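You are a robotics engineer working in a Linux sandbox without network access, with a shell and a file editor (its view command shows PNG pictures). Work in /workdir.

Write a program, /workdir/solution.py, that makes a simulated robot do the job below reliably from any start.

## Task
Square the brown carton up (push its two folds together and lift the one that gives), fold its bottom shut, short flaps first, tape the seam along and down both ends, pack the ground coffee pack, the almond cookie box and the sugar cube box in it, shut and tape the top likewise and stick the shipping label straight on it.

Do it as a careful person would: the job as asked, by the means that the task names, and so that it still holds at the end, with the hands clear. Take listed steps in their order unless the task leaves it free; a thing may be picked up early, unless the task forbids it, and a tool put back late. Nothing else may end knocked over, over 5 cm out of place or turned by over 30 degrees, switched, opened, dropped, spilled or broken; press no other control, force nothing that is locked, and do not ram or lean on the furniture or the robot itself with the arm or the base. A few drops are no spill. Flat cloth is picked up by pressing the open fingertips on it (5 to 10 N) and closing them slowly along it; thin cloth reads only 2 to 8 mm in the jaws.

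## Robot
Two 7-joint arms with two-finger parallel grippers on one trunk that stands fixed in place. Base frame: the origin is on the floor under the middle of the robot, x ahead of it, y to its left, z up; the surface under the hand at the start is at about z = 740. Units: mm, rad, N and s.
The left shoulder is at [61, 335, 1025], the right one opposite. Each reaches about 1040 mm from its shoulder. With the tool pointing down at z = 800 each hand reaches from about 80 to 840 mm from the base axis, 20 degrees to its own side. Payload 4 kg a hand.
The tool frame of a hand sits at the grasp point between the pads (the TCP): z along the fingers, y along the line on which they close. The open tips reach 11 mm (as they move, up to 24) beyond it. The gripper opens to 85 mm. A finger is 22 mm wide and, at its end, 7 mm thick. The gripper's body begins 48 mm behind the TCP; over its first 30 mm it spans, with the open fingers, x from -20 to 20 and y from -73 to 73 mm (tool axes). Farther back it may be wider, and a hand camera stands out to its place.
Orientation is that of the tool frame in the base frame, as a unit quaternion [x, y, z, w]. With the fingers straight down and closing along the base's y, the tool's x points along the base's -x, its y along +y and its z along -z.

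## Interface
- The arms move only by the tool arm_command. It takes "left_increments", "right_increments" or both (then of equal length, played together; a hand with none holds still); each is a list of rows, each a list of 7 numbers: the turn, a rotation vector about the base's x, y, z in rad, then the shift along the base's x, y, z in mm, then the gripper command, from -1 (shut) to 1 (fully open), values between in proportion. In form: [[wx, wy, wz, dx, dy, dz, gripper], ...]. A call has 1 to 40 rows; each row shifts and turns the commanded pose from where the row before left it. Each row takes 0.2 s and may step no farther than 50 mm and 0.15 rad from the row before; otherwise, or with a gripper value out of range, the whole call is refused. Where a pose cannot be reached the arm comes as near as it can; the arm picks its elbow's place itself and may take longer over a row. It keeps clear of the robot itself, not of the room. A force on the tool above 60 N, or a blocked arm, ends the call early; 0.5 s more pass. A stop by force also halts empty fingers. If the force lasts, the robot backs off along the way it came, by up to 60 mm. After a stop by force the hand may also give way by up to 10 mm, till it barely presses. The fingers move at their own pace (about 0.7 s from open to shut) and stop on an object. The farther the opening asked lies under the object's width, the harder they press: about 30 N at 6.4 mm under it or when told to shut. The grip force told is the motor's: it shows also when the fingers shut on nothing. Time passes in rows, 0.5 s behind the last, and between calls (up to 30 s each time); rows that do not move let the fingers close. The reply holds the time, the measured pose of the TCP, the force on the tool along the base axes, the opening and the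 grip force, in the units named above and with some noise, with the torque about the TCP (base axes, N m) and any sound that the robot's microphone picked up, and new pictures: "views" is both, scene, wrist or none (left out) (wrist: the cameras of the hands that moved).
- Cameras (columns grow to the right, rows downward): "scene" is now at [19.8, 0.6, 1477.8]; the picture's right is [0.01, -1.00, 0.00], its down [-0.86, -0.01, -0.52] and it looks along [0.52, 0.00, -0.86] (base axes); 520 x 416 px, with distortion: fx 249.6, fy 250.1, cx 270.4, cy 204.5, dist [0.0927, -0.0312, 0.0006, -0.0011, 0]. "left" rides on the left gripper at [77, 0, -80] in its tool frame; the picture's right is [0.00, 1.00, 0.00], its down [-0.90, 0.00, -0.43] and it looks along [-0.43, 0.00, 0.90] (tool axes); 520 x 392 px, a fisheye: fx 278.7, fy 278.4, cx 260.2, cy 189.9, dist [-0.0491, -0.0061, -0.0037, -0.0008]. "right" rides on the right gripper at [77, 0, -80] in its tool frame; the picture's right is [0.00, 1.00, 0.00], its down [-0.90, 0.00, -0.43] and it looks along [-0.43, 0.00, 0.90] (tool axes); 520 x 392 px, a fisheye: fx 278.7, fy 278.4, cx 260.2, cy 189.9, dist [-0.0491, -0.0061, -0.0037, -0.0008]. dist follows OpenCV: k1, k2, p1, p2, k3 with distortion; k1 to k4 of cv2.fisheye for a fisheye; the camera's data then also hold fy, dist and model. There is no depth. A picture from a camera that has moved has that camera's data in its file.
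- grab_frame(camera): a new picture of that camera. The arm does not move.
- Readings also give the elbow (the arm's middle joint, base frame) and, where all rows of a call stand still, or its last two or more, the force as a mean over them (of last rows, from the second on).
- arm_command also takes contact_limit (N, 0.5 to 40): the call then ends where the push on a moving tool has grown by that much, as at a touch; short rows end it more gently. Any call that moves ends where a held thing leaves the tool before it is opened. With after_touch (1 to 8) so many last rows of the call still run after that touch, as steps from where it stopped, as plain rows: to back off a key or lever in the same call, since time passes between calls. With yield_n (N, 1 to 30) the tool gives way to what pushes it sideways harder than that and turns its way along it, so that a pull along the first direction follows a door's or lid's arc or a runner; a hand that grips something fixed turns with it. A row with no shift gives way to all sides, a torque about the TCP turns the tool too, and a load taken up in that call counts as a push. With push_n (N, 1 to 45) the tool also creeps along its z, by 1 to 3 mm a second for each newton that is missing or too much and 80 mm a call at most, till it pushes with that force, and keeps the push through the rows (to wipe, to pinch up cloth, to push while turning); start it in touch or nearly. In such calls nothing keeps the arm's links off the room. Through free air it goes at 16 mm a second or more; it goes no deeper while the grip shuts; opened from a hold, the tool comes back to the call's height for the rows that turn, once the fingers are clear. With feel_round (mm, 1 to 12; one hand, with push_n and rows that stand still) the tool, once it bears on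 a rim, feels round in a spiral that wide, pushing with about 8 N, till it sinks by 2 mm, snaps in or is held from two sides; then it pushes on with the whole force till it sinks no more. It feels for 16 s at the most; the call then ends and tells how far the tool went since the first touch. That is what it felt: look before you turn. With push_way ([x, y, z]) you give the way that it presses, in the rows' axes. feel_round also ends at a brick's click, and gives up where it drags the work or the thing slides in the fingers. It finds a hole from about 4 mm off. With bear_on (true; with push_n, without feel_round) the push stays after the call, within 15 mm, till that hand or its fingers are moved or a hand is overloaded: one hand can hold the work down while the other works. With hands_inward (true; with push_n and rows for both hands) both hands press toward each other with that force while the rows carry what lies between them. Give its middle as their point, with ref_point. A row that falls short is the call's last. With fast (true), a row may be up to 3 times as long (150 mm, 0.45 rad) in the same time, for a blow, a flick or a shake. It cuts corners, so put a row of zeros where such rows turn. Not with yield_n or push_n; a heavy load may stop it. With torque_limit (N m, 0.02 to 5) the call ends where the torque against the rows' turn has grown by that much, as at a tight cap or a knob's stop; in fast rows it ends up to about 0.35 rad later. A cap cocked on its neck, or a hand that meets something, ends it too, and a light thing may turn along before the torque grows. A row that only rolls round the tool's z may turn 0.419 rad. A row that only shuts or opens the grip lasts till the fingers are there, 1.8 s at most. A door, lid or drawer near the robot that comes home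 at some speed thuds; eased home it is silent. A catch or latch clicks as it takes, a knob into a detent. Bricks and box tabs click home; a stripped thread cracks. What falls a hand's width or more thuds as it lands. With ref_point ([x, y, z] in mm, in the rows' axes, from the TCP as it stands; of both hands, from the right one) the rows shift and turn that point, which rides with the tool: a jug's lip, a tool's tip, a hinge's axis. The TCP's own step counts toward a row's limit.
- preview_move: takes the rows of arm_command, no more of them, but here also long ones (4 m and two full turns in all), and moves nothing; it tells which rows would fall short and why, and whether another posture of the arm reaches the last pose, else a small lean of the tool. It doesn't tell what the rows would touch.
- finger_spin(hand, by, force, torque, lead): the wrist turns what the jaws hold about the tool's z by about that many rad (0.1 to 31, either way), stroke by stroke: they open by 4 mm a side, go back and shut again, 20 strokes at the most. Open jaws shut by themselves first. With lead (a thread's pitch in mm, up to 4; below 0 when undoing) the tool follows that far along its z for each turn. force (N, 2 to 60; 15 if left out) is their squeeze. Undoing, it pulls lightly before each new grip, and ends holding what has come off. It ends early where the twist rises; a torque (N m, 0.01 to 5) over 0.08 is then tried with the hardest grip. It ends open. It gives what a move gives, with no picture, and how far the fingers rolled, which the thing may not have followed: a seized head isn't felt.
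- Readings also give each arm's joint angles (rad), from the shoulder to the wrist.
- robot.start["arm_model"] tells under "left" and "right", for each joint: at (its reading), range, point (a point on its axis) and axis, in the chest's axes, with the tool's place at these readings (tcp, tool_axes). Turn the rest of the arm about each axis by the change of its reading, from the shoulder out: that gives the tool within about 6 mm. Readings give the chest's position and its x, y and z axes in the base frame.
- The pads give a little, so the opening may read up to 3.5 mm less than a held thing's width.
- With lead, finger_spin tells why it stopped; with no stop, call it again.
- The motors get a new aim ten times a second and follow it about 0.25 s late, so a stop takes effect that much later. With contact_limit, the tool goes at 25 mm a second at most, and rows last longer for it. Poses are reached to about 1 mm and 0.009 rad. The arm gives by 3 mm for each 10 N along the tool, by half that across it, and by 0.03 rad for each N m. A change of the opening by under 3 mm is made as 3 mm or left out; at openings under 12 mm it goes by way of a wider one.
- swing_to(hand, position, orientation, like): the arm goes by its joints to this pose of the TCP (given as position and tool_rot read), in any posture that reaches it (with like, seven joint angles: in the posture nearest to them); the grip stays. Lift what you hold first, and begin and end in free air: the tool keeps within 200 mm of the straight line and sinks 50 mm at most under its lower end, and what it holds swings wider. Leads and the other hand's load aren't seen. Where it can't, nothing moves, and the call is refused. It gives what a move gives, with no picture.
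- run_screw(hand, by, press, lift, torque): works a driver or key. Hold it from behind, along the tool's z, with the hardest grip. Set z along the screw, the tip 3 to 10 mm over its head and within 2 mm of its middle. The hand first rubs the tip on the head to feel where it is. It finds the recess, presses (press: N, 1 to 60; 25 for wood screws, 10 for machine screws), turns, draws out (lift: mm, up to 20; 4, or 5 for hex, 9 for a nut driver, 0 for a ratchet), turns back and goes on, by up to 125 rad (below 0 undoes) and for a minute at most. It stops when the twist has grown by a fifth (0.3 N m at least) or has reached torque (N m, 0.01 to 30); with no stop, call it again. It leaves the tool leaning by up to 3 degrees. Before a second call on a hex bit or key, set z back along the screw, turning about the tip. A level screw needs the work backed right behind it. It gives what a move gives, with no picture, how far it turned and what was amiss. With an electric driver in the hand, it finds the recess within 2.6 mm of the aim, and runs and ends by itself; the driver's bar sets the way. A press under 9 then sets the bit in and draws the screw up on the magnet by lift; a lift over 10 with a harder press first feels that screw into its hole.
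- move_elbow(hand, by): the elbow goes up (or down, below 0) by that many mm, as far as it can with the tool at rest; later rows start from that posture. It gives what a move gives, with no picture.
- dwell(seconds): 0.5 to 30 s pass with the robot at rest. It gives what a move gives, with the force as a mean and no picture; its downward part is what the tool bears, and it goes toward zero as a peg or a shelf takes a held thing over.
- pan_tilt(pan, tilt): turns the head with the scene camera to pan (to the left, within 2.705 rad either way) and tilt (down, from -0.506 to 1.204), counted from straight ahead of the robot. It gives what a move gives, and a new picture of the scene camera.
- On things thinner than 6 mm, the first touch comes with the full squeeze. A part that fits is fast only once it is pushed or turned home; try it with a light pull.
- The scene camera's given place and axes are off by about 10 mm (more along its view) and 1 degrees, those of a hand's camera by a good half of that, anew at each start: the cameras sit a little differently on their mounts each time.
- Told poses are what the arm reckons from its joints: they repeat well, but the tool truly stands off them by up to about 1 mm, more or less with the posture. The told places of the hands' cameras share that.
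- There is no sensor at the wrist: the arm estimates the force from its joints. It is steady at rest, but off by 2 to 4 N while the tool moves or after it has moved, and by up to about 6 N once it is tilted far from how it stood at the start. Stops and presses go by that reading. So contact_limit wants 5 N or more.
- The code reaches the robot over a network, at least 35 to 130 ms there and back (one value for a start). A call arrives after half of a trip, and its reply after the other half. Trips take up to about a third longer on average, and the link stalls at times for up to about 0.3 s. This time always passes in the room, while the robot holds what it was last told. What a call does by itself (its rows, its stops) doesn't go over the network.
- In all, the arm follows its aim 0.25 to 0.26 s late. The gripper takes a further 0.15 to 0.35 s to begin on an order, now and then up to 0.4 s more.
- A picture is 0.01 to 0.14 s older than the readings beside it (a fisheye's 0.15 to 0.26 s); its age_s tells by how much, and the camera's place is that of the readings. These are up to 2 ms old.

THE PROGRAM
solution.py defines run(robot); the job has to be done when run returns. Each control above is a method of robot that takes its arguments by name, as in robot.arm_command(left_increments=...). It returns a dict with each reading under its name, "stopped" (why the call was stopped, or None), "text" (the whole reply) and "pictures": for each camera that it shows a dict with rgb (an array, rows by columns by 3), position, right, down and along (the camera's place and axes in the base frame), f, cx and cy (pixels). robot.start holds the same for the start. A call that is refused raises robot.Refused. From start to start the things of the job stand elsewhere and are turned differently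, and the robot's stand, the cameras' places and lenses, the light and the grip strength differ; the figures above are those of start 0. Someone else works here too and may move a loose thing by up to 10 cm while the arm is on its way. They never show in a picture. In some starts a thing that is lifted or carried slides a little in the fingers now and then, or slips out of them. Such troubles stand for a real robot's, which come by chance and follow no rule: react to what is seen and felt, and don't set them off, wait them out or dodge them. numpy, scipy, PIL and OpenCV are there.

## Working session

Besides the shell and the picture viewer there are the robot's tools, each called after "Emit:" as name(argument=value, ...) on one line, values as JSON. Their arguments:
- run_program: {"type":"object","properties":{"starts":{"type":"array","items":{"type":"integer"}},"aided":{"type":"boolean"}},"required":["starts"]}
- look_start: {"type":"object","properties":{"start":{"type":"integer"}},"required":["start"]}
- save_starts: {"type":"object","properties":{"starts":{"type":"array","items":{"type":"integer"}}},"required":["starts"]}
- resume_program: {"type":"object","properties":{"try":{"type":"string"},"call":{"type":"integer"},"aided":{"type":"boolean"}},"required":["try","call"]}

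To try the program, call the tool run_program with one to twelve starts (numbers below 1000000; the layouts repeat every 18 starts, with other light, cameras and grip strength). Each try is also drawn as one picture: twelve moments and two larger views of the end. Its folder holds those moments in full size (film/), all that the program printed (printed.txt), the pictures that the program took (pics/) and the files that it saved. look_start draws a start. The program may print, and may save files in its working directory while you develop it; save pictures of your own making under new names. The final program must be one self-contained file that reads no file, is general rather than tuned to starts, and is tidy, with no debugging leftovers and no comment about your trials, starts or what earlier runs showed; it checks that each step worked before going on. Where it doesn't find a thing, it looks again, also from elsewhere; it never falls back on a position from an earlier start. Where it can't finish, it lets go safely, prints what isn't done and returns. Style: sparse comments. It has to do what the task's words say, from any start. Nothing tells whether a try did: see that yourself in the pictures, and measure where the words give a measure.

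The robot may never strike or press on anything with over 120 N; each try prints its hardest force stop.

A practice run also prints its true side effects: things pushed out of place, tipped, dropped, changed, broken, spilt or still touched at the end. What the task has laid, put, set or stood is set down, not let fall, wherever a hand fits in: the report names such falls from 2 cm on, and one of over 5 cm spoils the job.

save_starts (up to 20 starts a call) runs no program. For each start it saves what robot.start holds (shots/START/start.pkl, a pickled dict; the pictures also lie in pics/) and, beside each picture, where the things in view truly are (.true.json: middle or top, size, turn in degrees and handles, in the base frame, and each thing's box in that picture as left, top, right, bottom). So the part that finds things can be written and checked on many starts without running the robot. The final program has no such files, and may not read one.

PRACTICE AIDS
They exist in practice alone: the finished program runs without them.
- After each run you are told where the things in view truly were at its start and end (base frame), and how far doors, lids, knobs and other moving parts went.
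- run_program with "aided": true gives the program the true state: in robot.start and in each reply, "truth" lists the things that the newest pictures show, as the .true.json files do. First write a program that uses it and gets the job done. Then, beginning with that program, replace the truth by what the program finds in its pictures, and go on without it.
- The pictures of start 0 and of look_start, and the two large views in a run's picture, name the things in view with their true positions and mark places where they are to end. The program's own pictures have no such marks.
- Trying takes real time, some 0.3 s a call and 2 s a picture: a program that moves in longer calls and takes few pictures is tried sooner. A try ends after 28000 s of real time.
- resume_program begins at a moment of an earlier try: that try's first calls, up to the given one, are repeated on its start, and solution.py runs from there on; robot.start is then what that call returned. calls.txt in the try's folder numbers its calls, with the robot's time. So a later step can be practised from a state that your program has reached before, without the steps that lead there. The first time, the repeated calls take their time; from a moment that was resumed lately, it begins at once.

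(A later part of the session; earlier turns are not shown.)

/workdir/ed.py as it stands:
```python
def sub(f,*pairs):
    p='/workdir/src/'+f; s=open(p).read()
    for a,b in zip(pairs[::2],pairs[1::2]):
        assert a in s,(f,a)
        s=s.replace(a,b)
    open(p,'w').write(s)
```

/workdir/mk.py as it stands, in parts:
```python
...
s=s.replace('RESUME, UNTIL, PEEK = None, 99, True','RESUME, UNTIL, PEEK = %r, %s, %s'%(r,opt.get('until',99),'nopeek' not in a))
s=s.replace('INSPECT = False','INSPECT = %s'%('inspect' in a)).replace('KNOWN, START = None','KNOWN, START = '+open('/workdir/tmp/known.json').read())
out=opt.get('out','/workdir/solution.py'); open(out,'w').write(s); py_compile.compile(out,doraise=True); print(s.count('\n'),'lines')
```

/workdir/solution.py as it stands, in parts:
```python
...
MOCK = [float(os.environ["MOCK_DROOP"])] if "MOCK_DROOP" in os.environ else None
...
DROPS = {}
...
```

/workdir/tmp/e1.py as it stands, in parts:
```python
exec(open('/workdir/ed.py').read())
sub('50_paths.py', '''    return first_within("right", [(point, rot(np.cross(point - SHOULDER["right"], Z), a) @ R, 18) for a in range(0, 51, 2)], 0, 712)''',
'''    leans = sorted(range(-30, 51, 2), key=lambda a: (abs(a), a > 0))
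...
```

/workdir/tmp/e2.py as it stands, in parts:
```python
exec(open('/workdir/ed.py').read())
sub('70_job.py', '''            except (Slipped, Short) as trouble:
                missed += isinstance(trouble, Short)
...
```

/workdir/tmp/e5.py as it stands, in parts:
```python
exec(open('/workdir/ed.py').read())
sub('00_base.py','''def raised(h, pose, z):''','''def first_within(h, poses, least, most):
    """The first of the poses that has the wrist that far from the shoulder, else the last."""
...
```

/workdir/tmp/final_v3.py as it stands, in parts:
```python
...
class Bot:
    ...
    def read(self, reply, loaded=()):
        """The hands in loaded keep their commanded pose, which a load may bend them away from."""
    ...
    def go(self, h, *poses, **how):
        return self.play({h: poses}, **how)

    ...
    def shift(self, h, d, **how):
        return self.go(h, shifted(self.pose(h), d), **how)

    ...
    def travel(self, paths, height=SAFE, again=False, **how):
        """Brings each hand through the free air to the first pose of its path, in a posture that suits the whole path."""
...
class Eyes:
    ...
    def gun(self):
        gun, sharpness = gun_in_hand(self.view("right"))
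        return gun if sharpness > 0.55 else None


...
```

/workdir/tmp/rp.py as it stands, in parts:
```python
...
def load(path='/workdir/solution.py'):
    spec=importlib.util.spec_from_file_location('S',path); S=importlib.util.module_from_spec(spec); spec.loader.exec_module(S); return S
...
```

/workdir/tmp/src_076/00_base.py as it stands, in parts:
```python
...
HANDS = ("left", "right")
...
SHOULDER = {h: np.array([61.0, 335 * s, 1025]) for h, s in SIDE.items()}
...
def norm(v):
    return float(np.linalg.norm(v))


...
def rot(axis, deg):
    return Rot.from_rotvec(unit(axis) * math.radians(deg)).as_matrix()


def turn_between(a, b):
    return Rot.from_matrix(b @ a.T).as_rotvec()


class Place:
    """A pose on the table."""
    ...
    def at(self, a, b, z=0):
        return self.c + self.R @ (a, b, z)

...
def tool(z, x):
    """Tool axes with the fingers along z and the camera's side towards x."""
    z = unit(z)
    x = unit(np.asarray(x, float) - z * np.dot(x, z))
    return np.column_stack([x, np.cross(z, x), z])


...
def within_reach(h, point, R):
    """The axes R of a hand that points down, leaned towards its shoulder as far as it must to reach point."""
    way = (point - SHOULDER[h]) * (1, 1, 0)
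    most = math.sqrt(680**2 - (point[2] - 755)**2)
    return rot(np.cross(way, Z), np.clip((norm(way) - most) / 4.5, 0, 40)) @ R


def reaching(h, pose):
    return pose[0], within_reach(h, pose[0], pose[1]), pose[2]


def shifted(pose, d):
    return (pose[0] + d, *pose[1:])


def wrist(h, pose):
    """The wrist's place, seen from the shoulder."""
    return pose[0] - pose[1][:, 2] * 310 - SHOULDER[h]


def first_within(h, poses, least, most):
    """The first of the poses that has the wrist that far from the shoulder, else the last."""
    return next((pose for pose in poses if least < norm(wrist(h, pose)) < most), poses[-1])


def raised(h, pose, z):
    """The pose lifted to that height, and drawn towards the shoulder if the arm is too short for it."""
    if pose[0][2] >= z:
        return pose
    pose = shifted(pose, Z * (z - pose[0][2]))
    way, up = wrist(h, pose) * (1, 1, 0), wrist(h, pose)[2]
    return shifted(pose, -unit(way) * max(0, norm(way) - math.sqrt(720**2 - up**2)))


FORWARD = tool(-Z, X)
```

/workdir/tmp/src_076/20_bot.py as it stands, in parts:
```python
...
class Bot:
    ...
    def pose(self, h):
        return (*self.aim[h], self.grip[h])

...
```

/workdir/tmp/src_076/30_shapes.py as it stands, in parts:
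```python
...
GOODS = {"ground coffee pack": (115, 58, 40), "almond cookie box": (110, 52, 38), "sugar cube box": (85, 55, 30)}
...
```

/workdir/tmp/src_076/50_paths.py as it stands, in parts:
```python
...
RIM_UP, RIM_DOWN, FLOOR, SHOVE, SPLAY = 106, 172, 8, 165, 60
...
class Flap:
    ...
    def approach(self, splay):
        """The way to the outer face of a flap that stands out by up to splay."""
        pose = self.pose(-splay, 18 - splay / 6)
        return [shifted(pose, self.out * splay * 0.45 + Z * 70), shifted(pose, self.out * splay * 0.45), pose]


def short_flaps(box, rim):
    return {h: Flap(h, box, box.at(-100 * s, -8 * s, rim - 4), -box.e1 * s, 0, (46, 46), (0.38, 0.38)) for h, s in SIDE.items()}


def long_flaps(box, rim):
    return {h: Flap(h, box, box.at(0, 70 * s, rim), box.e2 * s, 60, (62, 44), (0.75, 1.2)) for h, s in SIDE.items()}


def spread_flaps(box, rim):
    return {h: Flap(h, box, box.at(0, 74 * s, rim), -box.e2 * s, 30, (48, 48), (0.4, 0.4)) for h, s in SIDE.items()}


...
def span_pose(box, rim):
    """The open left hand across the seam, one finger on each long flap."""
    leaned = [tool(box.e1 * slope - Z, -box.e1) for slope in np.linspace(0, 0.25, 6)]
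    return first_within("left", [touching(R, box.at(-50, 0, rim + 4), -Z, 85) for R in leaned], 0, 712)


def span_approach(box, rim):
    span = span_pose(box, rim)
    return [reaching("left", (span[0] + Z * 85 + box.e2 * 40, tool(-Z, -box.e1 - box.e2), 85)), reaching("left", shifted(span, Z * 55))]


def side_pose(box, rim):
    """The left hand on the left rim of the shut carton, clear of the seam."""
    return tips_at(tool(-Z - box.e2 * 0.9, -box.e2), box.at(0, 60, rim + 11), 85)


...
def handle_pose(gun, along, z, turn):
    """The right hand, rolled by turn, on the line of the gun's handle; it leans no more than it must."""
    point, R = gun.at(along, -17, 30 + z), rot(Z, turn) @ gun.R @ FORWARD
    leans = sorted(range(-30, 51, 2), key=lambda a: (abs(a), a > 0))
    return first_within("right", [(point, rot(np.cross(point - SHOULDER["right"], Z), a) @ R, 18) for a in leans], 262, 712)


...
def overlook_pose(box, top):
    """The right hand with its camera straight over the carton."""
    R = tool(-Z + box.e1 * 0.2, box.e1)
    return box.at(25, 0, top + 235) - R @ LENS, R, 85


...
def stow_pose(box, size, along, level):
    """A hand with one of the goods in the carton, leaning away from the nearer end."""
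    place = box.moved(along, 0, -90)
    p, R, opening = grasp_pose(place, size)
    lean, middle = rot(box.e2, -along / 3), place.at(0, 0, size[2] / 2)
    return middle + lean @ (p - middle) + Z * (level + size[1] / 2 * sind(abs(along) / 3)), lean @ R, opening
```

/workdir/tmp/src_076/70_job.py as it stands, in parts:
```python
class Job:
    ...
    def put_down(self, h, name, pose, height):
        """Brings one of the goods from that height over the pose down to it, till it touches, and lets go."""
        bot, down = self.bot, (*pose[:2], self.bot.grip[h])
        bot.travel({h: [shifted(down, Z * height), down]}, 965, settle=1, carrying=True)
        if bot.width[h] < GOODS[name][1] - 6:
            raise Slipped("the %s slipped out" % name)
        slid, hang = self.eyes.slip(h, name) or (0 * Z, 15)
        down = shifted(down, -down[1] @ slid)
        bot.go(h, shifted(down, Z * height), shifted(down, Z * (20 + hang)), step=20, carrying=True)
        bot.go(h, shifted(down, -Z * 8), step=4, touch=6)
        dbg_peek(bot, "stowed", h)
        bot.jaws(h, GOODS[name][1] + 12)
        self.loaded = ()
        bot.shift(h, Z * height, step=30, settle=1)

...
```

```bash
cd /workdir && tail -72 runs/078_start333/log.txt | head -31 | cut -c1-200; sed -n 176,192p runs/078_start333/calls.txt | cut -c1-60 | tr '\n' ';'; cat tmp/rp.py | head -60; cat runs/077_start333/printed.txt
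```

```text
   packed ground coffee pack 6449
#175 pick:2116 t=378 |l 483,287,861 F-0,1,-1 w70 |r 450,-500,1060 F-1,0,-1 w85
        q -0.77,0.90,-1.32,1.96,1.02,0.98,-0.22 e286,564,1292 g0 | -1.20,0.73,-1.54,1.45,0.73,1.64,-0.27 e150,-591,1343 g0
   found almond cookie box 484 286 136.7 q 0.92 ERR 0.6 0.2 -0.3
#177 pick:2119 t=380 |l 484,286,811 F0,1,-1 w70 |r 450,-500,1060 F-1,-0,-1 w85
        q -0.71,0.96,-1.20,2.01,1.15,0.87,-0.32 e312,560,1272 g0 | -1.20,0.73,-1.54,1.45,0.73,1.64,-0.27 e150,-591,1343 g0
#178 pick:2120 t=382 |l 483,286,776 F-1,2,0 w70 |r 450,-500,1060 F-1,0,-1 w85
        q -0.67,1.00,-1.11,2.03,1.25,0.80,-0.39 e329,556,1256 g0 | -1.20,0.73,-1.54,1.45,0.73,1.64,-0.27 e150,-591,1343 g0
#179 pick:2120 t=384 |l 483,286,777 F0,0,0 w51 |r 450,-500,1060 F-1,0,-1 w85
        q -0.67,1.00,-1.11,2.03,1.25,0.80,-0.39 e329,556,1257 g34 | -1.20,0.73,-1.54,1.45,0.73,1.64,-0.27 e150,-591,1343 g0
#180 pick:2122 t=386 |l 483,286,992 F-0,-0,-2 w51 |r 450,-500,1060 F-1,-0,-2 w85
        q -0.86,0.75,-1.54,1.75,0.76,1.26,-0.06 e234,551,1338 g34 | -1.20,0.73,-1.54,1.45,0.73,1.64,-0.27 e150,-591,1343 g0
#181 put_down:2130 t=390 |l 516,-202,981 F0,0,-1 w51 |r 450,-500,1060 F-1,0,-1 w85
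        q 0.74,1.23,-1.18,0.04,0.89,1.85,0.46 e358,73,1173 g34 | -1.20,0.73,-1.54,1.45,0.73,1.64,-0.27 e150,-591,1343 g0
   held almond cookie box q 0.88 [-0.  -0.1 -3.6 -1.9] TRUE [-1.5  0.4 -0.1] tilt 12
#183 put_down:2135 t=392 |l 516,-201,815 F-1,2,-0 w51 |r 450,-500,1060 F-1,0,-2 w85
        q 0.50,1.35,-1.19,0.65,0.89,1.41,0.26 e425,144,1122 g35 | -1.20,0.73,-1.54,1.45,0.73,1.64,-0.27 e150,-591,1343 g0
#184 put_down:2136 t=395 |l 517,-202,785 F-1,1,2 w51 |r 450,-500,1060 F-1,0,-2 w85
        q 0.48,1.39,-1.20,0.69,0.92,1.36,0.25 e431,148,1105 g33 | -1.20,0.73,-1.54,1.45,0.73,1.64,-0.27 e150,-591,1343 g0
#185 put_down:2138 t=397 |l 516,-202,785 F-0,0,0 w64 |r 450,-500,1060 F-1,1,-2 w85
        q 0.48,1.39,-1.20,0.69,0.92,1.36,0.25 e431,148,1106 g0 | -1.20,0.73,-1.54,1.45,0.73,1.64,-0.27 e150,-591,1343 g0
#186 put_down:2140 t=399 |l 516,-201,974 F2,0,-1 w64 |r 450,-500,1060 F-0,0,-1 w85
        q 0.68,1.21,-1.15,0.18,0.83,1.80,0.41 e370,91,1179 g0 | -1.20,0.73,-1.54,1.45,0.73,1.64,-0.27 e150,-591,1343 g0
   carton q 0.76 moved 2.2 -0.7 0.3 [-2. -2. -0. 42.  1.] ERR 4.8 -0.1 0.1
   T seen c=529,-126,792 yaw=13.0 tilt=90 bb=90 bt=-41 bw=93 fb=90 ft=-38 lb=90 lt=0 lw=87 rt=0 rw=87
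   packed almond cookie box 2950
   drag sugar cube box left [-30.   0.   0.]
#189 drag:2093 t=404 |l 645,194,904 F1,-1,-1 w0 |r 450,-500,1060 F-1,0,-1 w85
        q -0.16,1.01,-1.01,1.07,0.81,1.43,-0.69 e407,395,1254 g27 | -1.20,0.73,-1.54,1.45,0.73,1.64,-0.27 e150,-590,1343 g0
   found sugar cube box 646 192 103.3 q 0.80 ERR -0.2 -1.4 -0.7
#191 drag:2095 t=406 |l 646,191,809 F-0,1,-2 w0 |r 450,-500,1060 F-1,-0,-0 w85
176 381.6 s arm_command;177 383.6 s arm_command;178 385.8 s arm_command;179 389.7 s arm_command;180 389.8 s grab_frame;181 392.5 s arm_command;182 394.8 s arm_command;183 397.2 s arm_command;184 399.4 s arm_command;185 399.5 s grab_frame;186 400.1 s grab_frame;187 403.8 s arm_command;188 403.8 s grab_frame;189 405.5 s arm_command;190 407.2 s arm_command;191 409.0 s arm_command;192 410.4 s arm_command;import sys,json,glob,cv2,numpy as np,importlib.util
def load(path='/workdir/solution.py'):
    spec=importlib.util.spec_from_file_location('S',path); S=importlib.util.module_from_spec(spec); spec.loader.exec_module(S); return S
def pic(p):
    d=json.load(open(p[:-4]+'.json')); d['rgb']=cv2.imread(p)[...,::-1].copy(); return d
def calib(S,run,h):
    ps=sorted(glob.glob(f'/workdir/runs/{run}/pics/*_{h}.png'))[:5]
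    vs=[S.View(pic(p)) for p in ps]
    if h=='scene': return np.zeros(6),S.colour_cast(vs[1:2])
    return S.mount_error(vs),S.colour_cast(vs)
Stopped: a pose is out of reach. Not done: packing, folding the top, taping the top, labelling.
```

```bash
cd /workdir && python3 mk.py final out=tmp/cur.py >/dev/null; grep -h "^== [3789] " runs/0[3-7]*/log.txt | awk '{print $2, $(NF-2), $(NF-1), $NF}' > tmp/boxes.txt; cat > tmp/audit.py <<'EOF'
import sys; sys.path.insert(0,'/workdir/tmp')
from rp import *
S=load('/workdir/tmp/cur.py'); globals().update({k:v for k,v in vars(S).items() if not k.startswith('__')})
rows=[l.split() for l in open('/workdir/tmp/boxes.txt')]
B={}
for r in rows:
    try: B.setdefault(int(r[0]),set()).add(tuple(map(float,r[1:])))
    except: pass
for k,v in sorted(B.items()):
    a=np.array(list(v)); d=np.hypot(a[:,0]-61,a[:,1]-335); print(k,len(a),np.round(np.percentile(d,[50,90,100])),a[np.argsort(-d)[:3]].tolist())
def far(h,ps): return max(norm(wrist(h,p)) for p in ps)
for b in [(548,-211,13),(565,-230,12),(520,-260,10),(600,-190,10)]:
    box=Place(*b); print(b, round(np.hypot(b[0]-61,b[1]-335)))
    for rim,splay,ang in ((RIM_UP,SPLAY,85),(RIM_DOWN,30,45)):
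        o={}
        for h in HANDS:
            f=spread_flaps(box,rim)[h]
            o['spread'+h[0]]=far(h,[shifted(f.pose(0,8),Z*60-f.out*50),shifted(f.pose(0,8),Z*50),f.pose(ang),shifted(f.pose(.35*ang),Z*80)])
            f=short_flaps(box,rim)[h]
            o['short'+h[0]]=far(h,[shifted(f.pose(0,22),Z*50),f.pose(120),shifted(f.pose(60),Z*75)])
            f=long_flaps(box,rim)[h]
            o['long'+h[0]]=far(h,[*f.approach(splay),f.pose(90),shifted(f.pose(45),Z*40)])
        o['span']=far('left',[*span_approach(box,rim),span_pose(box,rim),shifted(span_pose(box,rim),Z*27)])
        side=side_pose(box,rim); around=(side[0]+box.e2*40-box.e1*60+Z*60,tool(-Z-box.e2*.5,-box.e1-box.e2),85)
        o['side']=far('left',[side,around,shifted(side,Z*100+box.e2*80)])
        o['look']=far('right',[overlook_pose(box,rim+70)])
        if rim==RIM_UP:
            for n,(al,lv) in zip(GOODS,((36,FLOOR),(-36,FLOOR),(31,FLOOR+40))):
                p=stow_pose(box,GOODS[n],al,lv); o[n.split()[1]]=far('left',[shifted(p,Z*(200-lv))]); o[n.split()[1]+'_lo']=far('left',[p])
        print('  ',rim,{k:round(v) for k,v in o.items() if v>690})
EOF
python3 tmp/audit.py; grep -n "def slip" -A22 src/44_eyes.py
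```

```text
3 98 [695. 714. 743.] [[553.0, -222.0, 10.2], [551.0, -220.0, 10.4], [539.0, -223.0, 17.9]]
7 84 [696. 722. 746.] [[526.0, -248.0, 15.3], [508.0, -261.0, 17.1], [507.0, -255.0, 15.0]]
8 82 [696. 722. 745.] [[510.0, -260.0, 16.9], [525.0, -247.0, 16.2], [509.0, -254.0, 14.8]]
9 81 [697. 722. 745.] [[509.0, -260.0, 16.3], [525.0, -247.0, 16.3], [509.0, -257.0, 14.5]]
(548, -211, 13) 732
   106 {'span': 717, 'coffee': 718, 'cookie': 748, 'cookie_lo': 705, 'cube': 717}
   172 {'shortr': 706, 'span': 718}
(565, -230, 12) 757
   106 {'shortr': 695, 'span': 722, 'coffee': 742, 'coffee_lo': 699, 'cookie': 772, 'cookie_lo': 732, 'cube': 742, 'cube_lo': 705}
   172 {'shortl': 698, 'shortr': 719, 'span': 740}
(520, -260, 10) 751
   106 {'span': 721, 'coffee': 737, 'coffee_lo': 694, 'cookie': 765, 'cookie_lo': 724, 'cube': 736, 'cube_lo': 700}
   172 {'shortl': 693, 'span': 739}
(600, -190, 10) 752
   106 {'shortr': 728, 'span': 713, 'coffee': 738, 'coffee_lo': 695, 'cookie': 774, 'cookie_lo': 733, 'cube': 738, 'cube_lo': 701}
   172 {'shortl': 694, 'shortr': 751, 'span': 724}
105:    def slip(self, h, name):
106-        """How far one of the goods has slid lengthwise in the hand (tool axes), and how much lower it hangs."""
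107-        view, size = self.view(h), GOODS[name]
108-        p, R, _ = grasp_pose(Place(0, 0, 0), size)
109-        centre = Z * size[2] / 2
110-
111-        def shape(x):
112-            moved = [(kind, weight, (points - centre) @ rot(Y, x[3]).T + x[:3] + centre + Z * TABLE) for kind, weight, points in LOOKS[name][1:]]
113-            return [(kind, weight, view.tcp + (points - p) @ R @ view.tool.T) for kind, weight, points in moved]
114-        x, agreement, _ = match([view], shape, (0, 0, 0, 0), (8, 1, 3, 5))
115-        dbg_held(self.bot, h, name, x, agreement)
116-        return (x[0] * R[0], max(0, size[0] / 2 * abs(sind(x[3])) - x[2])) if agreement > 0.3 else None
117-
118-    def packed(self, h, name, box):
119-        """Tells whether the colour of one of the goods shows inside the carton."""
120-        view = self.view(h)
121-        area = (view.sample(box.put(filled(-95, 95, -65, 65, 55, 4)), view.maps[COLOUR[name]]) > 0).mean() * 190 * 130
122-        dbg("   packed %s %.0f" % (name, area))
123-        return area > 1200
124-
125-    def taped(self, box, top):
126-        """Tells whether tape, which has more colour than the card, lies all along the seam under the right hand's camera."""
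127-        view = self.view("right")
```

```bash
cd /workdir && grep -n "reaching(" src/*.py | cut -c1-140; cat > tmp/e3.py <<'EOF'
exec(open('/workdir/ed.py').read())
sub('00_base.py', '''def reaching(h, pose):
    return pose[0], within_reach(h, pose[0], pose[1]), pose[2]


''', '', '''def raised(h, pose, z):''', '''def reaching(h, pose, leans=range(31), least=0, most=718):
    """The pose of a hand that points down, leaned towards its shoulder no more than it must."""
    return first_within(h, [(pose[0], rot(np.cross(pose[0] - SHOULDER[h], Z), a) @ pose[1], pose[2]) for a in leans], least, most)


def raised(h, pose, z):''')
sub('50_paths.py', '''    """The right hand, rolled by turn, on the line of the gun's handle; it leans no more than it must."""
    point, R = gun.at(along, -17, 30 + z), rot(Z, turn) @ gun.R @ FORWARD
    leans = sorted(range(-30, 51, 2), key=lambda a: (abs(a), a > 0))
    return first_within("right", [(point, rot(np.cross(point - SHOULDER["right"], Z), a) @ R, 18) for a in leans], 262, 712)''',
'''    """The right hand, rolled by turn, on the line of the gun's handle."""
    pose = gun.at(along, -17, 30 + z), rot(Z, turn) @ gun.R @ FORWARD, 18
    return reaching("right", pose, sorted(range(-30, 51, 2), key=abs), 262, 712)''')
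sub('70_job.py', '''        bot.travel({h: [shifted(down, Z * height), down]}, 965, settle=1, carrying=True)''',
'''
        def over(pose, z):
            return reaching(h, shifted(pose, Z * z))
        bot.travel({h: [over(down, height), down]}, 965, settle=1, carrying=True)''',
'''        bot.go(h, shifted(down, Z * height), shifted(down, Z * (20 + hang)), step=20, carrying=True)''',
'''        bot.go(h, over(down, height), over(down, 20 + hang), step=20, carrying=True)''',
'''        bot.shift(h, Z * height, step=30, settle=1)''', '''        bot.go(h, over(bot.pose(h), 40), over(bot.pose(h), height), step=30, settle=1)''')
EOF
python3 tmp/e3.py; python3 mk.py final out=tmp/cur.py; sed -i "s/o\[n.split()\[1\]\]=far('left',\[shifted(p,Z\*(200-lv))\])/o[n.split()[1]]=far('left',[reaching('left',shifted(p,Z*(200-lv)))])/" tmp/audit.py; python3 tmp/audit.py | tail -12; python3 - <<'EOF'
import sys; sys.path.insert(0,'/workdir/tmp')
from rp import *
N=load('/workdir/tmp/cur.py'); O=load('/workdir/tmp/final_v3.py')
for b in [(450,-180,20),(485,-205,17),(548,-211,13),(565,-230,12),(520,-260,10)]:
    for rim in (106,172):
        a=N.span_approach(N.Place(*b),rim); o=O.span_approach(O.Place(*b),rim)
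        print(b,rim,[(round(np.degrees(N.norm(N.turn_between(p[1],q[1])))), round(N.norm(N.wrist('left',p))), round(N.norm(N.wrist('left',q)))) for p,q in zip(a,o)])
EOF
```

```text
src/00_base.py:122:def reaching(h, pose):
src/50_paths.py:121:    return [reaching("left", (span[0] + Z * 85 + box.e2 * 40, tool(-Z, -box.e1 - box.e2), 85)), reaching("left", shifted
2004 lines
(548, -211, 13) 732
   106 {'span': 717, 'coffee': 713, 'cookie': 717, 'cookie_lo': 705, 'cube': 717}
   172 {'shortr': 706, 'span': 718}
(565, -230, 12) 757
   106 {'shortr': 695, 'span': 722, 'coffee': 715, 'coffee_lo': 699, 'cookie': 716, 'cookie_lo': 732, 'cube': 715, 'cube_lo': 705}
   172 {'shortl': 698, 'shortr': 719, 'span': 740}
(520, -260, 10) 751
   106 {'span': 721, 'coffee': 715, 'coffee_lo': 694, 'cookie': 714, 'cookie_lo': 724, 'cube': 715, 'cube_lo': 700}
   172 {'shortl': 693, 'span': 739}
(600, -190, 10) 752
   106 {'shortr': 728, 'span': 718, 'coffee': 716, 'coffee_lo': 695, 'cookie': 713, 'cookie_lo': 733, 'cube': 716, 'cube_lo': 701}
   172 {'shortl': 694, 'shortr': 751, 'span': 724}
(450, -180, 20) 106 [(0, 637, 637), (0, 664, 664)]
(450, -180, 20) 172 [(0, 664, 664), (0, 687, 687)]
(485, -205, 17) 106 [(0, 673, 673), (2, 700, 689)]
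(485, -205, 17) 172 [(1, 698, 696), (5, 716, 688)]
(548, -211, 13) 106 [(4, 711, 688), (9, 714, 667)]
(548, -211, 13) 172 [(6, 715, 687), (13, 717, 650)]
(565, -230, 12) 106 [(6, 714, 683), (13, 713, 645)]
(565, -230, 12) 172 [(7, 718, 680), (14, 713, 642)]
(520, -260, 10) 106 [(6, 715, 684), (13, 717, 648)]
(520, -260, 10) 172 [(6, 713, 681), (14, 717, 646)]
```

```bash
cd /workdir && ps=""; for s in 324 325 326 327 328 329 330 331 332 334 335; do ps="$ps $(ls runs/077_start$s/pics/*_right.png | sort -V | tail -1)"; done; python3 - $ps <<'EOF'
import sys; sys.path.insert(0,'/workdir')
import cv2,numpy as np
ims=[]
for p in sys.argv[1:]:
    im=cv2.imread(p)[20:320,90:430].copy(); cv2.putText(im,p.split('/')[1][-3:],(2,14),0,0.5,(0,255,0),1); ims.append(im)
ims.append(ims[0]*0)
cv2.imwrite('/workdir/tmp/m.png',np.vstack([np.hstack(ims[i:i+4]) for i in range(0,12,4)]))
EOF
```

```text
(no output)
```

View /workdir/tmp/m.png

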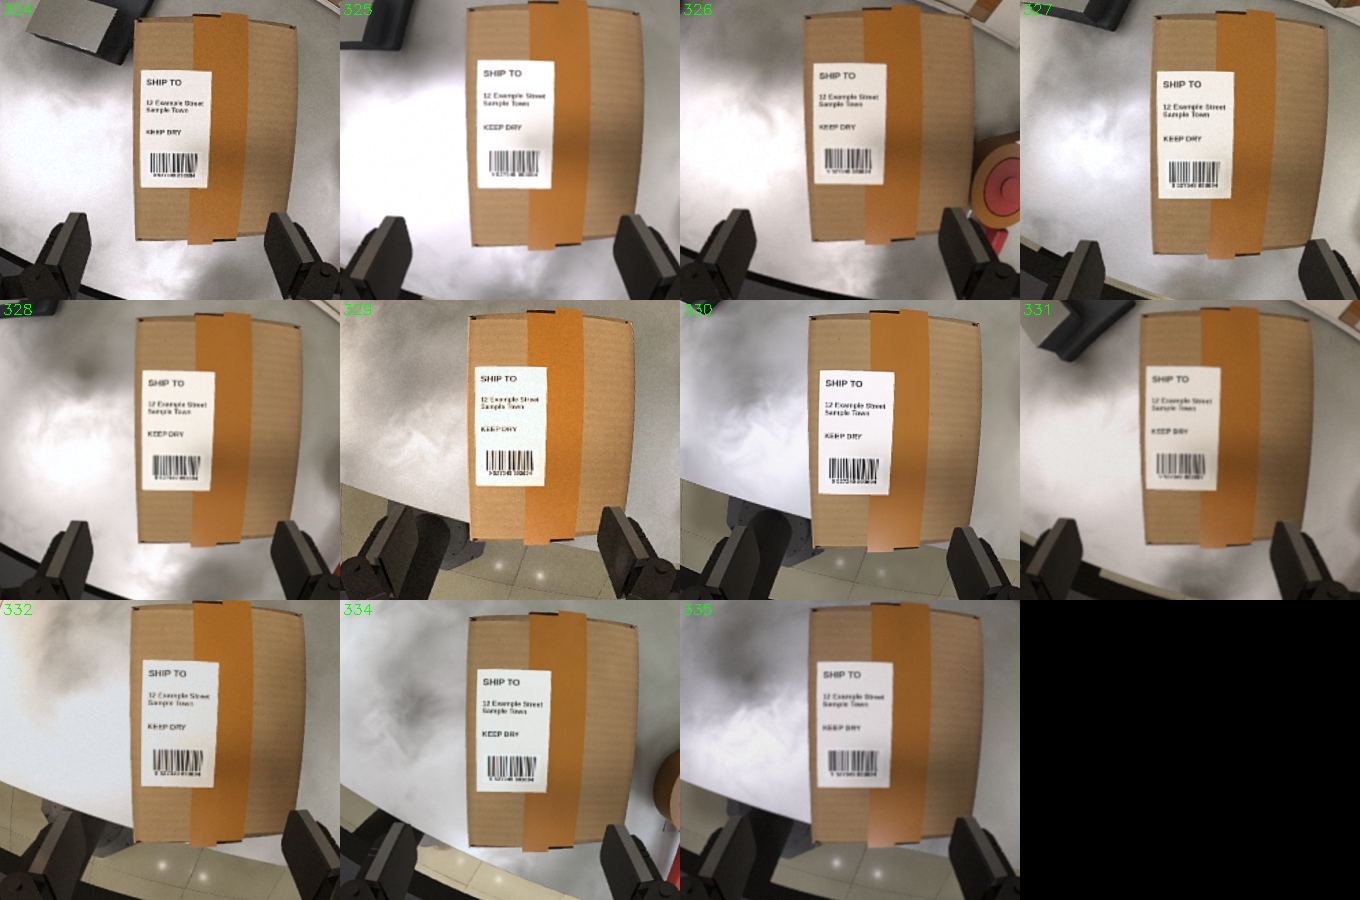

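```bash
cd /workdir && cat > tmp/e4.py <<'EOF'
exec(open('/workdir/ed.py').read())
sub('50_paths.py', '''    return [reaching("left", (span[0] + Z * 85 + box.e2 * 40, tool(-Z, -box.e1 - box.e2), 85)), reaching("left", shifted(span, Z * 55))]''',
'''    return [reaching("left", pose, most=695) for pose in ((span[0] + Z * 85 + box.e2 * 40, tool(-Z, -box.e1 - box.e2), 85), shifted(span, Z * 55))]''')
EOF
python3 tmp/e4.py; cat > tmp/chk.py <<'EOF'
import ast,builtins,re
src=open('/workdir/solution.py').read()
t=ast.parse(src)
defs={}
for n in ast.walk(t):
    if isinstance(n,(ast.FunctionDef,ast.ClassDef)): defs[n.name]=n.lineno
for n in t.body:
    if isinstance(n,ast.Assign):
        for x in ast.walk(n.targets[0]):
            if isinstance(x,ast.Name): defs[x.id]=n.lineno
used=set()
for n in ast.walk(t):
    if isinstance(n,ast.Name) and isinstance(n.ctx,ast.Load): used.add(n.id)
    if isinstance(n,ast.Attribute): used.add(n.attr)
print("unused",[k for k in defs if k not in used and not k.startswith('__')])
stored={n.id for n in ast.walk(t) if isinstance(n,ast.Name) and isinstance(n.ctx,ast.Store)}|{a.arg for n in ast.walk(t) if isinstance(n,ast.arguments) for a in n.args+n.kwonlyargs+([n.vararg] if n.vararg else [])+([n.kwarg] if n.kwarg else [])}|set(defs)|{(a.asname or a.name).split('.')[0] for n in ast.walk(t) if isinstance(n,(ast.Import,ast.ImportFrom)) for a in n.names}|{n.name for n in ast.walk(t) if isinstance(n,ast.ExceptHandler)}
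print("undefined",{n.id for n in ast.walk(t) if isinstance(n,ast.Name) and n.id not in stored and not hasattr(builtins,n.id)})
print("leftovers",re.findall(r"dbg\w*|MOCK|DROPS|truth|[^_]open\(|pickle|imwrite",src))
EOF
python3 mk.py final && python3 tmp/chk.py && cp solution.py tmp/final_v4.py && rm -rf tmp/src_079 && cp -r src tmp/src_079 && diff tmp/final_v3.py solution.py
```

```text
2004 lines
unused ['run']
undefined set()
leftovers []
122,125d121
< def reaching(h, pose):
<     return pose[0], within_reach(h, pose[0], pose[1]), pose[2]
< 
< 
139a136,140
> def reaching(h, pose, leans=range(31), least=0, most=718):
>     """The pose of a hand that points down, leaned towards its shoulder no more than it must."""
>     return first_within(h, [(pose[0], rot(np.cross(pose[0] - SHOULDER[h], Z), a) @ pose[1], pose[2]) for a in leans], least, most)
> 
> 
1008c1009
<     return [reaching("left", (span[0] + Z * 85 + box.e2 * 40, tool(-Z, -box.e1 - box.e2), 85)), reaching("left", shifted(span, Z * 55))]
---
>     return [reaching("left", pose, most=695) for pose in ((span[0] + Z * 85 + box.e2 * 40, tool(-Z, -box.e1 - box.e2), 85), shifted(span, Z * 55))]
1049,1052c1050,1052
<     """The right hand, rolled by turn, on the line of the gun's handle; it leans no more than it must."""
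<     point, R = gun.at(along, -17, 30 + z), rot(Z, turn) @ gun.R @ FORWARD
<     leans = sorted(range(-30, 51, 2), key=lambda a: (abs(a), a > 0))
<     return first_within("right", [(point, rot(np.cross(point - SHOULDER["right"], Z), a) @ R, 18) for a in leans], 262, 712)
---
>     """The right hand, rolled by turn, on the line of the gun's handle."""
>     pose = gun.at(along, -17, 30 + z), rot(Z, turn) @ gun.R @ FORWARD, 18
>     return reaching("right", pose, sorted(range(-30, 51, 2), key=abs), 262, 712)
1842c1842,1845
<         bot.travel({h: [shifted(down, Z * height), down]}, 965, settle=1, carrying=True)
---
> 
>         def over(pose, z):
>             return reaching(h, shifted(pose, Z * z))
>         bot.travel({h: [over(down, height), down]}, 965, settle=1, carrying=True)
1847c1850
<         bot.go(h, shifted(down, Z * height), shifted(down, Z * (20 + hang)), step=20, carrying=True)
---
>         bot.go(h, over(down, height), over(down, 20 + hang), step=20, carrying=True)
1851c1854
<         bot.shift(h, Z * height, step=30, settle=1)
---
>         bot.go(h, over(bot.pose(h), 40), over(bot.pose(h), height), step=30, settle=1)
```

Emit:
run_program(starts=[336,337,338,339,340,341,342,343,344,345,351,369], aided=false)

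```text
start 336: the program ran to its end; ended at 738 s after 340 calls; force stops 0; side effects: none; picture: runs/079_start336/film.png
truly, at the start (base frame, mm): brown carton middle [567.0, -254.0, 742.0], turned -89.0 degrees; ground coffee pack middle [437.0, -29.0, 760.0], turned 3.0 degrees; brown carton inside top [523.0, -255.0, 813.0], turned -89.0 degrees; almond cookie box middle [452.0, 82.0, 759.0], turned 110.0 degrees; sugar cube box middle [578.0, -66.0, 755.0], turned -154.0 degrees; shipping label middle [688.0, -61.0, 815.0], turned -90.0 degrees; brown carton back bottom flap middle [484.0, -395.0, 751.0], turned to 0.0 degrees (shut 90.0, open 0.0); brown carton back wall middle [570.0, -393.0, 751.0], turned to 178.0 degrees (shut 90.0, open 0.0); brown carton front bottom flap middle [481.0, -255.0, 742.0], turned to 0.0 degrees (shut 90.0, open 0.0); red tape gun middle [511.0, -591.0, 769.0], turned 1.0 degrees; brown carton back top flap middle [657.0, -391.0, 751.0], turned to 0.0 degrees (shut 90.0, open 0.0); brown carton left bottom flap middle [484.0, -225.0, 748.0], turned to 0.0 degrees (shut 90.0, open 0.0); brown carton left wall middle [567.0, -223.0, 748.0], turned to 2.0 degrees (shut 90.0, open 0.0); brown carton front top flap middle [654.0, -252.0, 742.0], turned to 0.0 degrees (shut 90.0, open 0.0); brown carton left top flap middle [649.0, -222.0, 748.0], turned to 0.0 degrees (shut 90.0, open 0.0); carton leaflet middle [824.0, -424.0, 873.0], turned -88.0 degrees
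truly, at the end (base frame, mm): brown carton middle [468.0, -151.0, 792.0], turned 18.0 degrees; shipping label middle [484.0, -185.0, 845.0], turned -73.0 degrees; red tape gun middle [512.0, -593.0, 769.0], turned 1.0 degrees; brown carton back top flap middle [507.0, -251.0, 843.0], turned to 90.1 degrees (shut 90.0, open 0.0); brown carton left top flap middle [430.0, -237.0, 839.0], turned to 89.9 degrees (shut 90.0, open 0.0); brown carton back wall middle [518.0, -285.0, 792.0], turned to 92.7 degrees (shut 90.0, open 0.0); brown carton left wall middle [396.0, -250.0, 792.0], turned to 87.3 degrees (shut 90.0, open 0.0); brown carton front top flap middle [479.0, -185.0, 843.0], turned to 90.2 degrees (shut 90.0, open 0.0); brown carton right top flap middle [557.0, -199.0, 839.0], turned to 89.9 degrees (shut 90.0, open 0.0); red napkin middle [703.0, 221.0, 748.0], its own corners [[672.0, 348.0, 741.0], [741.0, 166.0, 754.0], [719.0, 268.0, 755.0], [830.0, 215.0, 749.0]], 36% lying open; brown carton right wall middle [590.0, -187.0, 792.0], turned to 87.3 degrees (shut 90.0, open 0.0); carton leaflet middle [824.0, -424.0, 873.0], turned -88.0 degrees
truly, parts that move: brown carton back bottom flap turns from 90 (shut) to 0 (open) degrees: 0 at the start, -33.8 to 90.3 on the way, 90 at the end; brown carton back wall turns from 90 (shut) to 0 (open) degrees: 178 at the start, 51.2 to 178 on the way, 92.7 at the end; brown carton front bottom flap turns from 90 (shut) to 0 (open) degrees: 0 at the start, -45.9 to 90.9 on the way, 90 at the end; brown carton back top flap turns from 90 (shut) to 0 (open) degrees: 0 at the start, -75.5 to 90.3 on the way, 90.1 at the end; brown carton left bottom flap turns from 90 (shut) to 0 (open) degrees: 0 at the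 start, 0 to 111.5 on the way, 89.7 at the end; brown carton left wall turns from 90 (shut) to 0 (open) degrees: 2 at the start, 2 to 128.8 on the way, 87.3 at the end; brown carton front top flap turns from 90 (shut) to 0 (open) degrees: 0 at the start, -77.9 to 90.3 on the way, 90.2 at the end; brown carton left top flap turns from 90 (shut) to 0 (open) degrees: 0 at the start, 0 to 107.8 on the way, 89.9 at the end

start 337: the program ran to its end; ended at 655 s after 313 calls; force stops 0; side effects: none; picture: runs/079_start337/film.png
truly, at the start (base frame, mm): brown carton middle [560.0, -85.0, 742.0], turned -119.0 degrees; ground coffee pack middle [378.0, 87.0, 760.0], turned 165.0 degrees; brown carton inside top [521.0, -63.0, 813.0], turned -119.0 degrees; almond cookie box middle [497.0, 227.0, 759.0], turned -81.0 degrees; sugar cube box middle [352.0, 195.0, 755.0], turned 153.0 degrees; shipping label middle [628.0, 152.0, 815.0], turned -128.0 degrees; brown carton back bottom flap middle [416.0, -165.0, 751.0], turned to 0.0 degrees (shut 90.0, open 0.0); brown carton back wall middle [492.0, -207.0, 751.0], turned to 178.0 degrees (shut 90.0, open 0.0); label feeder middle [652.0, 134.0, 777.0], turned -128.0 degrees; brown carton front bottom flap middle [485.0, -43.0, 742.0], turned to 0.0 degrees (shut 90.0, open 0.0); brown carton back top flap middle [567.0, -249.0, 751.0], turned to 0.0 degrees (shut 90.0, open 0.0); brown carton left bottom flap middle [503.0, -19.0, 748.0], turned to 0.0 degrees (shut 90.0, open 0.0); brown carton left wall middle [575.0, -59.0, 748.0], turned to 2.0 degrees (shut 90.0, open 0.0); red napkin middle [653.0, 371.0, 748.0], its own corners [[622.0, 498.0, 741.0], [691.0, 316.0, 754.0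], [669.0, 418.0, 755.0], [780.0, 365.0, 749.0]], 36% lying open; brown carton front top flap middle [635.0, -127.0, 742.0], turned to 0.0 degrees (shut 90.0, open 0.0); brown carton left top flap middle [647.0, -99.0, 748.0], turned to 0.0 degrees (shut 90.0, open 0.0)
truly, at the end (base frame, mm): brown carton middle [448.0, -117.0, 792.0], turned 22.0 degrees; shipping label middle [466.0, -148.0, 845.0], turned -69.0 degrees; red tape gun middle [497.0, -452.0, 769.0], turned 13.0 degrees; brown carton back top flap middle [493.0, -215.0, 843.0], turned to 90.1 degrees (shut 90.0, open 0.0); brown carton left top flap middle [415.0, -206.0, 839.0], turned to 89.9 degrees (shut 90.0, open 0.0); brown carton back wall middle [506.0, -248.0, 792.0], turned to 92.4 degrees (shut 90.0, open 0.0); red napkin middle [652.0, 370.0, 747.0], its own corners [[622.0, 498.0, 741.0], [692.0, 311.0, 757.0], [669.0, 418.0, 755.0], [780.0, 365.0, 749.0]], 37% lying open; brown carton left wall middle [382.0, -220.0, 792.0], turned to 87.6 degrees (shut 90.0, open 0.0); brown carton front top flap middle [461.0, -150.0, 843.0], turned to 90.2 degrees (shut 90.0, open 0.0); brown carton right top flap middle [539.0, -159.0, 839.0], turned to 89.9 degrees (shut 90.0, open 0.0); label feeder middle [652.0, 134.0, 777.0], turned -128.0 degrees
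truly, parts that move: brown carton back bottom flap turns from 90 (shut) to 0 (open) degrees: 0 at the start, -42.8 to 90.3 on the way, 90 at the end; brown carton back wall turns from 90 (shut) to 0 (open) degrees: 178 at the start, 50.9 to 178 on the way, 92.4 at the end; brown carton front bottom flap turns from 90 (shut) to 0 (open) degrees: 0 at the start, -39.7 to 90.9 on the way, 90 at the end; brown carton back top flap turns from 90 (shut) to 0 (open) degrees: 0 at the start, -79.9 to 90.3 on the way, 90.1 at the end; brown carton left bottom flap turns from 90 (shut) to 0 (open) degrees: 0 at the start, 0 to 113.3 on the way, 89.7 at the end; brown carton left wall turns from 90 (shut) to 0 (open) degrees: 2 at the start, 2 to 129.1 on the way, 87.6 at the end; brown carton front top flap turns from 90 (shut) to 0 (open) degrees: 0 at the start, -74.8 to 90.3 on the way, 90.2 at the end; brown carton left top flap turns from 90 (shut) to 0 (open) degrees: 0 at the start, 0 to 107.9 on the way, 89.9 at the end

start 338: the program ran to its end; ended at 662 s after 312 calls; force stops 0; side effects: none; picture: runs/079_start338/film.png
truly, at the start (base frame, mm): brown carton middle [429.0, -135.0, 742.0], turned -72.0 degrees; ground coffee pack middle [381.0, 84.0, 760.0], turned 1.0 degrees; brown carton inside top [387.0, -149.0, 813.0], turned -72.0 degrees; almond cookie box middle [442.0, 238.0, 759.0], turned -100.0 degrees; sugar cube box middle [512.0, 117.0, 755.0], turned 173.0 degrees; shipping label middle [668.0, 101.0, 815.0], turned -93.0 degrees; brown carton back wall middle [473.0, -268.0, 751.0], turned to 178.0 degrees (shut 90.0, open 0.0); brown carton back top flap middle [555.0, -241.0, 751.0], turned to 0.0 degrees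 (shut 90.0, open 0.0); brown carton back bottom flap middle [391.0, -295.0, 751.0], turned to 0.0 degrees (shut 90.0, open 0.0); brown carton left wall middle [420.0, -107.0, 748.0], turned to 2.0 degrees (shut 90.0, open 0.0); brown carton front top flap middle [511.0, -108.0, 742.0], turned to 0.0 degrees (shut 90.0, open 0.0); brown carton front bottom flap middle [347.0, -162.0, 742.0], turned to 0.0 degrees (shut 90.0, open 0.0); red tape gun middle [515.0, -456.0, 769.0], turned 1.0 degrees; brown carton left top flap middle [498.0, -81.0, 748.0], turned to 0.0 degrees (shut 90.0, open 0.0); brown carton left bottom flap middle [341.0, -133.0, 748.0], turned to 0.0 degrees (shut 90.0, open 0.0); label feeder middle [698.0, 99.0, 777.0], turned -93.0 degrees
truly, at the end (base frame, mm): brown carton middle [461.0, -150.0, 792.0], turned 20.0 degrees; shipping label middle [480.0, -181.0, 845.0], turned -70.0 degrees; red tape gun middle [514.0, -457.0, 769.0], turned 0.0 degrees; brown carton back top flap middle [504.0, -249.0, 843.0], turned to 90.1 degrees (shut 90.0, open 0.0); brown carton left top flap middle [426.0, -238.0, 839.0], turned to 89.9 degrees (shut 90.0, open 0.0); brown carton back wall middle [517.0, -283.0, 792.0], turned to 92.7 degrees (shut 90.0, open 0.0); brown carton left wall middle [393.0, -252.0, 792.0], turned to 87.3 degrees (shut 90.0, open 0.0); red napkin middle [652.0, 371.0, 747.0], its own corners [[622.0, 498.0, 741.0], [691.0, 316.0, 754.0], [669.0, 418.0, 755.0], [780.0, 365.0, 749.0]], 36% lying open; brown carton front top flap middle [473.0, -184.0, 843.0], turned to 90.2 degrees (shut 90.0, open 0.0); brown carton right top flap middle [552.0, -195.0, 839.0], turned to 89.9 degrees (shut 90.0, open 0.0); brown carton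 right wall middle [584.0, -181.0, 792.0], turned to 87.3 degrees (shut 90.0, open 0.0)
truly, parts that move: brown carton back wall turns from 90 (shut) to 0 (open) degrees: 178 at the start, 51.2 to 178 on the way, 92.7 at the end; brown carton back top flap turns from 90 (shut) to 0 (open) degrees: 0 at the start, -78 to 90.3 on the way, 90.1 at the end; brown carton back bottom flap turns from 90 (shut) to 0 (open) degrees: 0 at the start, -45.9 to 90.3 on the way, 90 at the end; brown carton left wall turns from 90 (shut) to 0 (open) degrees: 2 at the start, 2 to 128.8 on the way, 87.3 at the end; brown carton front top flap turns from 90 (shut) to 0 (open) degrees: 0 at the start, -77 to 90.3 on the way, 90.2 at the end; brown carton front bottom flap turns from 90 (shut) to 0 (open) degrees: 0 at the start, -35.7 to 90.9 on the way, 90 at the end; brown carton left top flap turns from 90 (shut) to 0 (open) degrees: 0 at the start, 0 to 107.6 on the way, 89.9 at the end; brown carton left bottom flap turns from 90 (shut) to 0 (open) degrees: 0 at the start, 0 to 111.8 on the way, 89.7 at the end

start 339: the program ran to its end; ended at 657 s after 320 calls; force stops 0; side effects: none; picture: runs/079_start339/film.png
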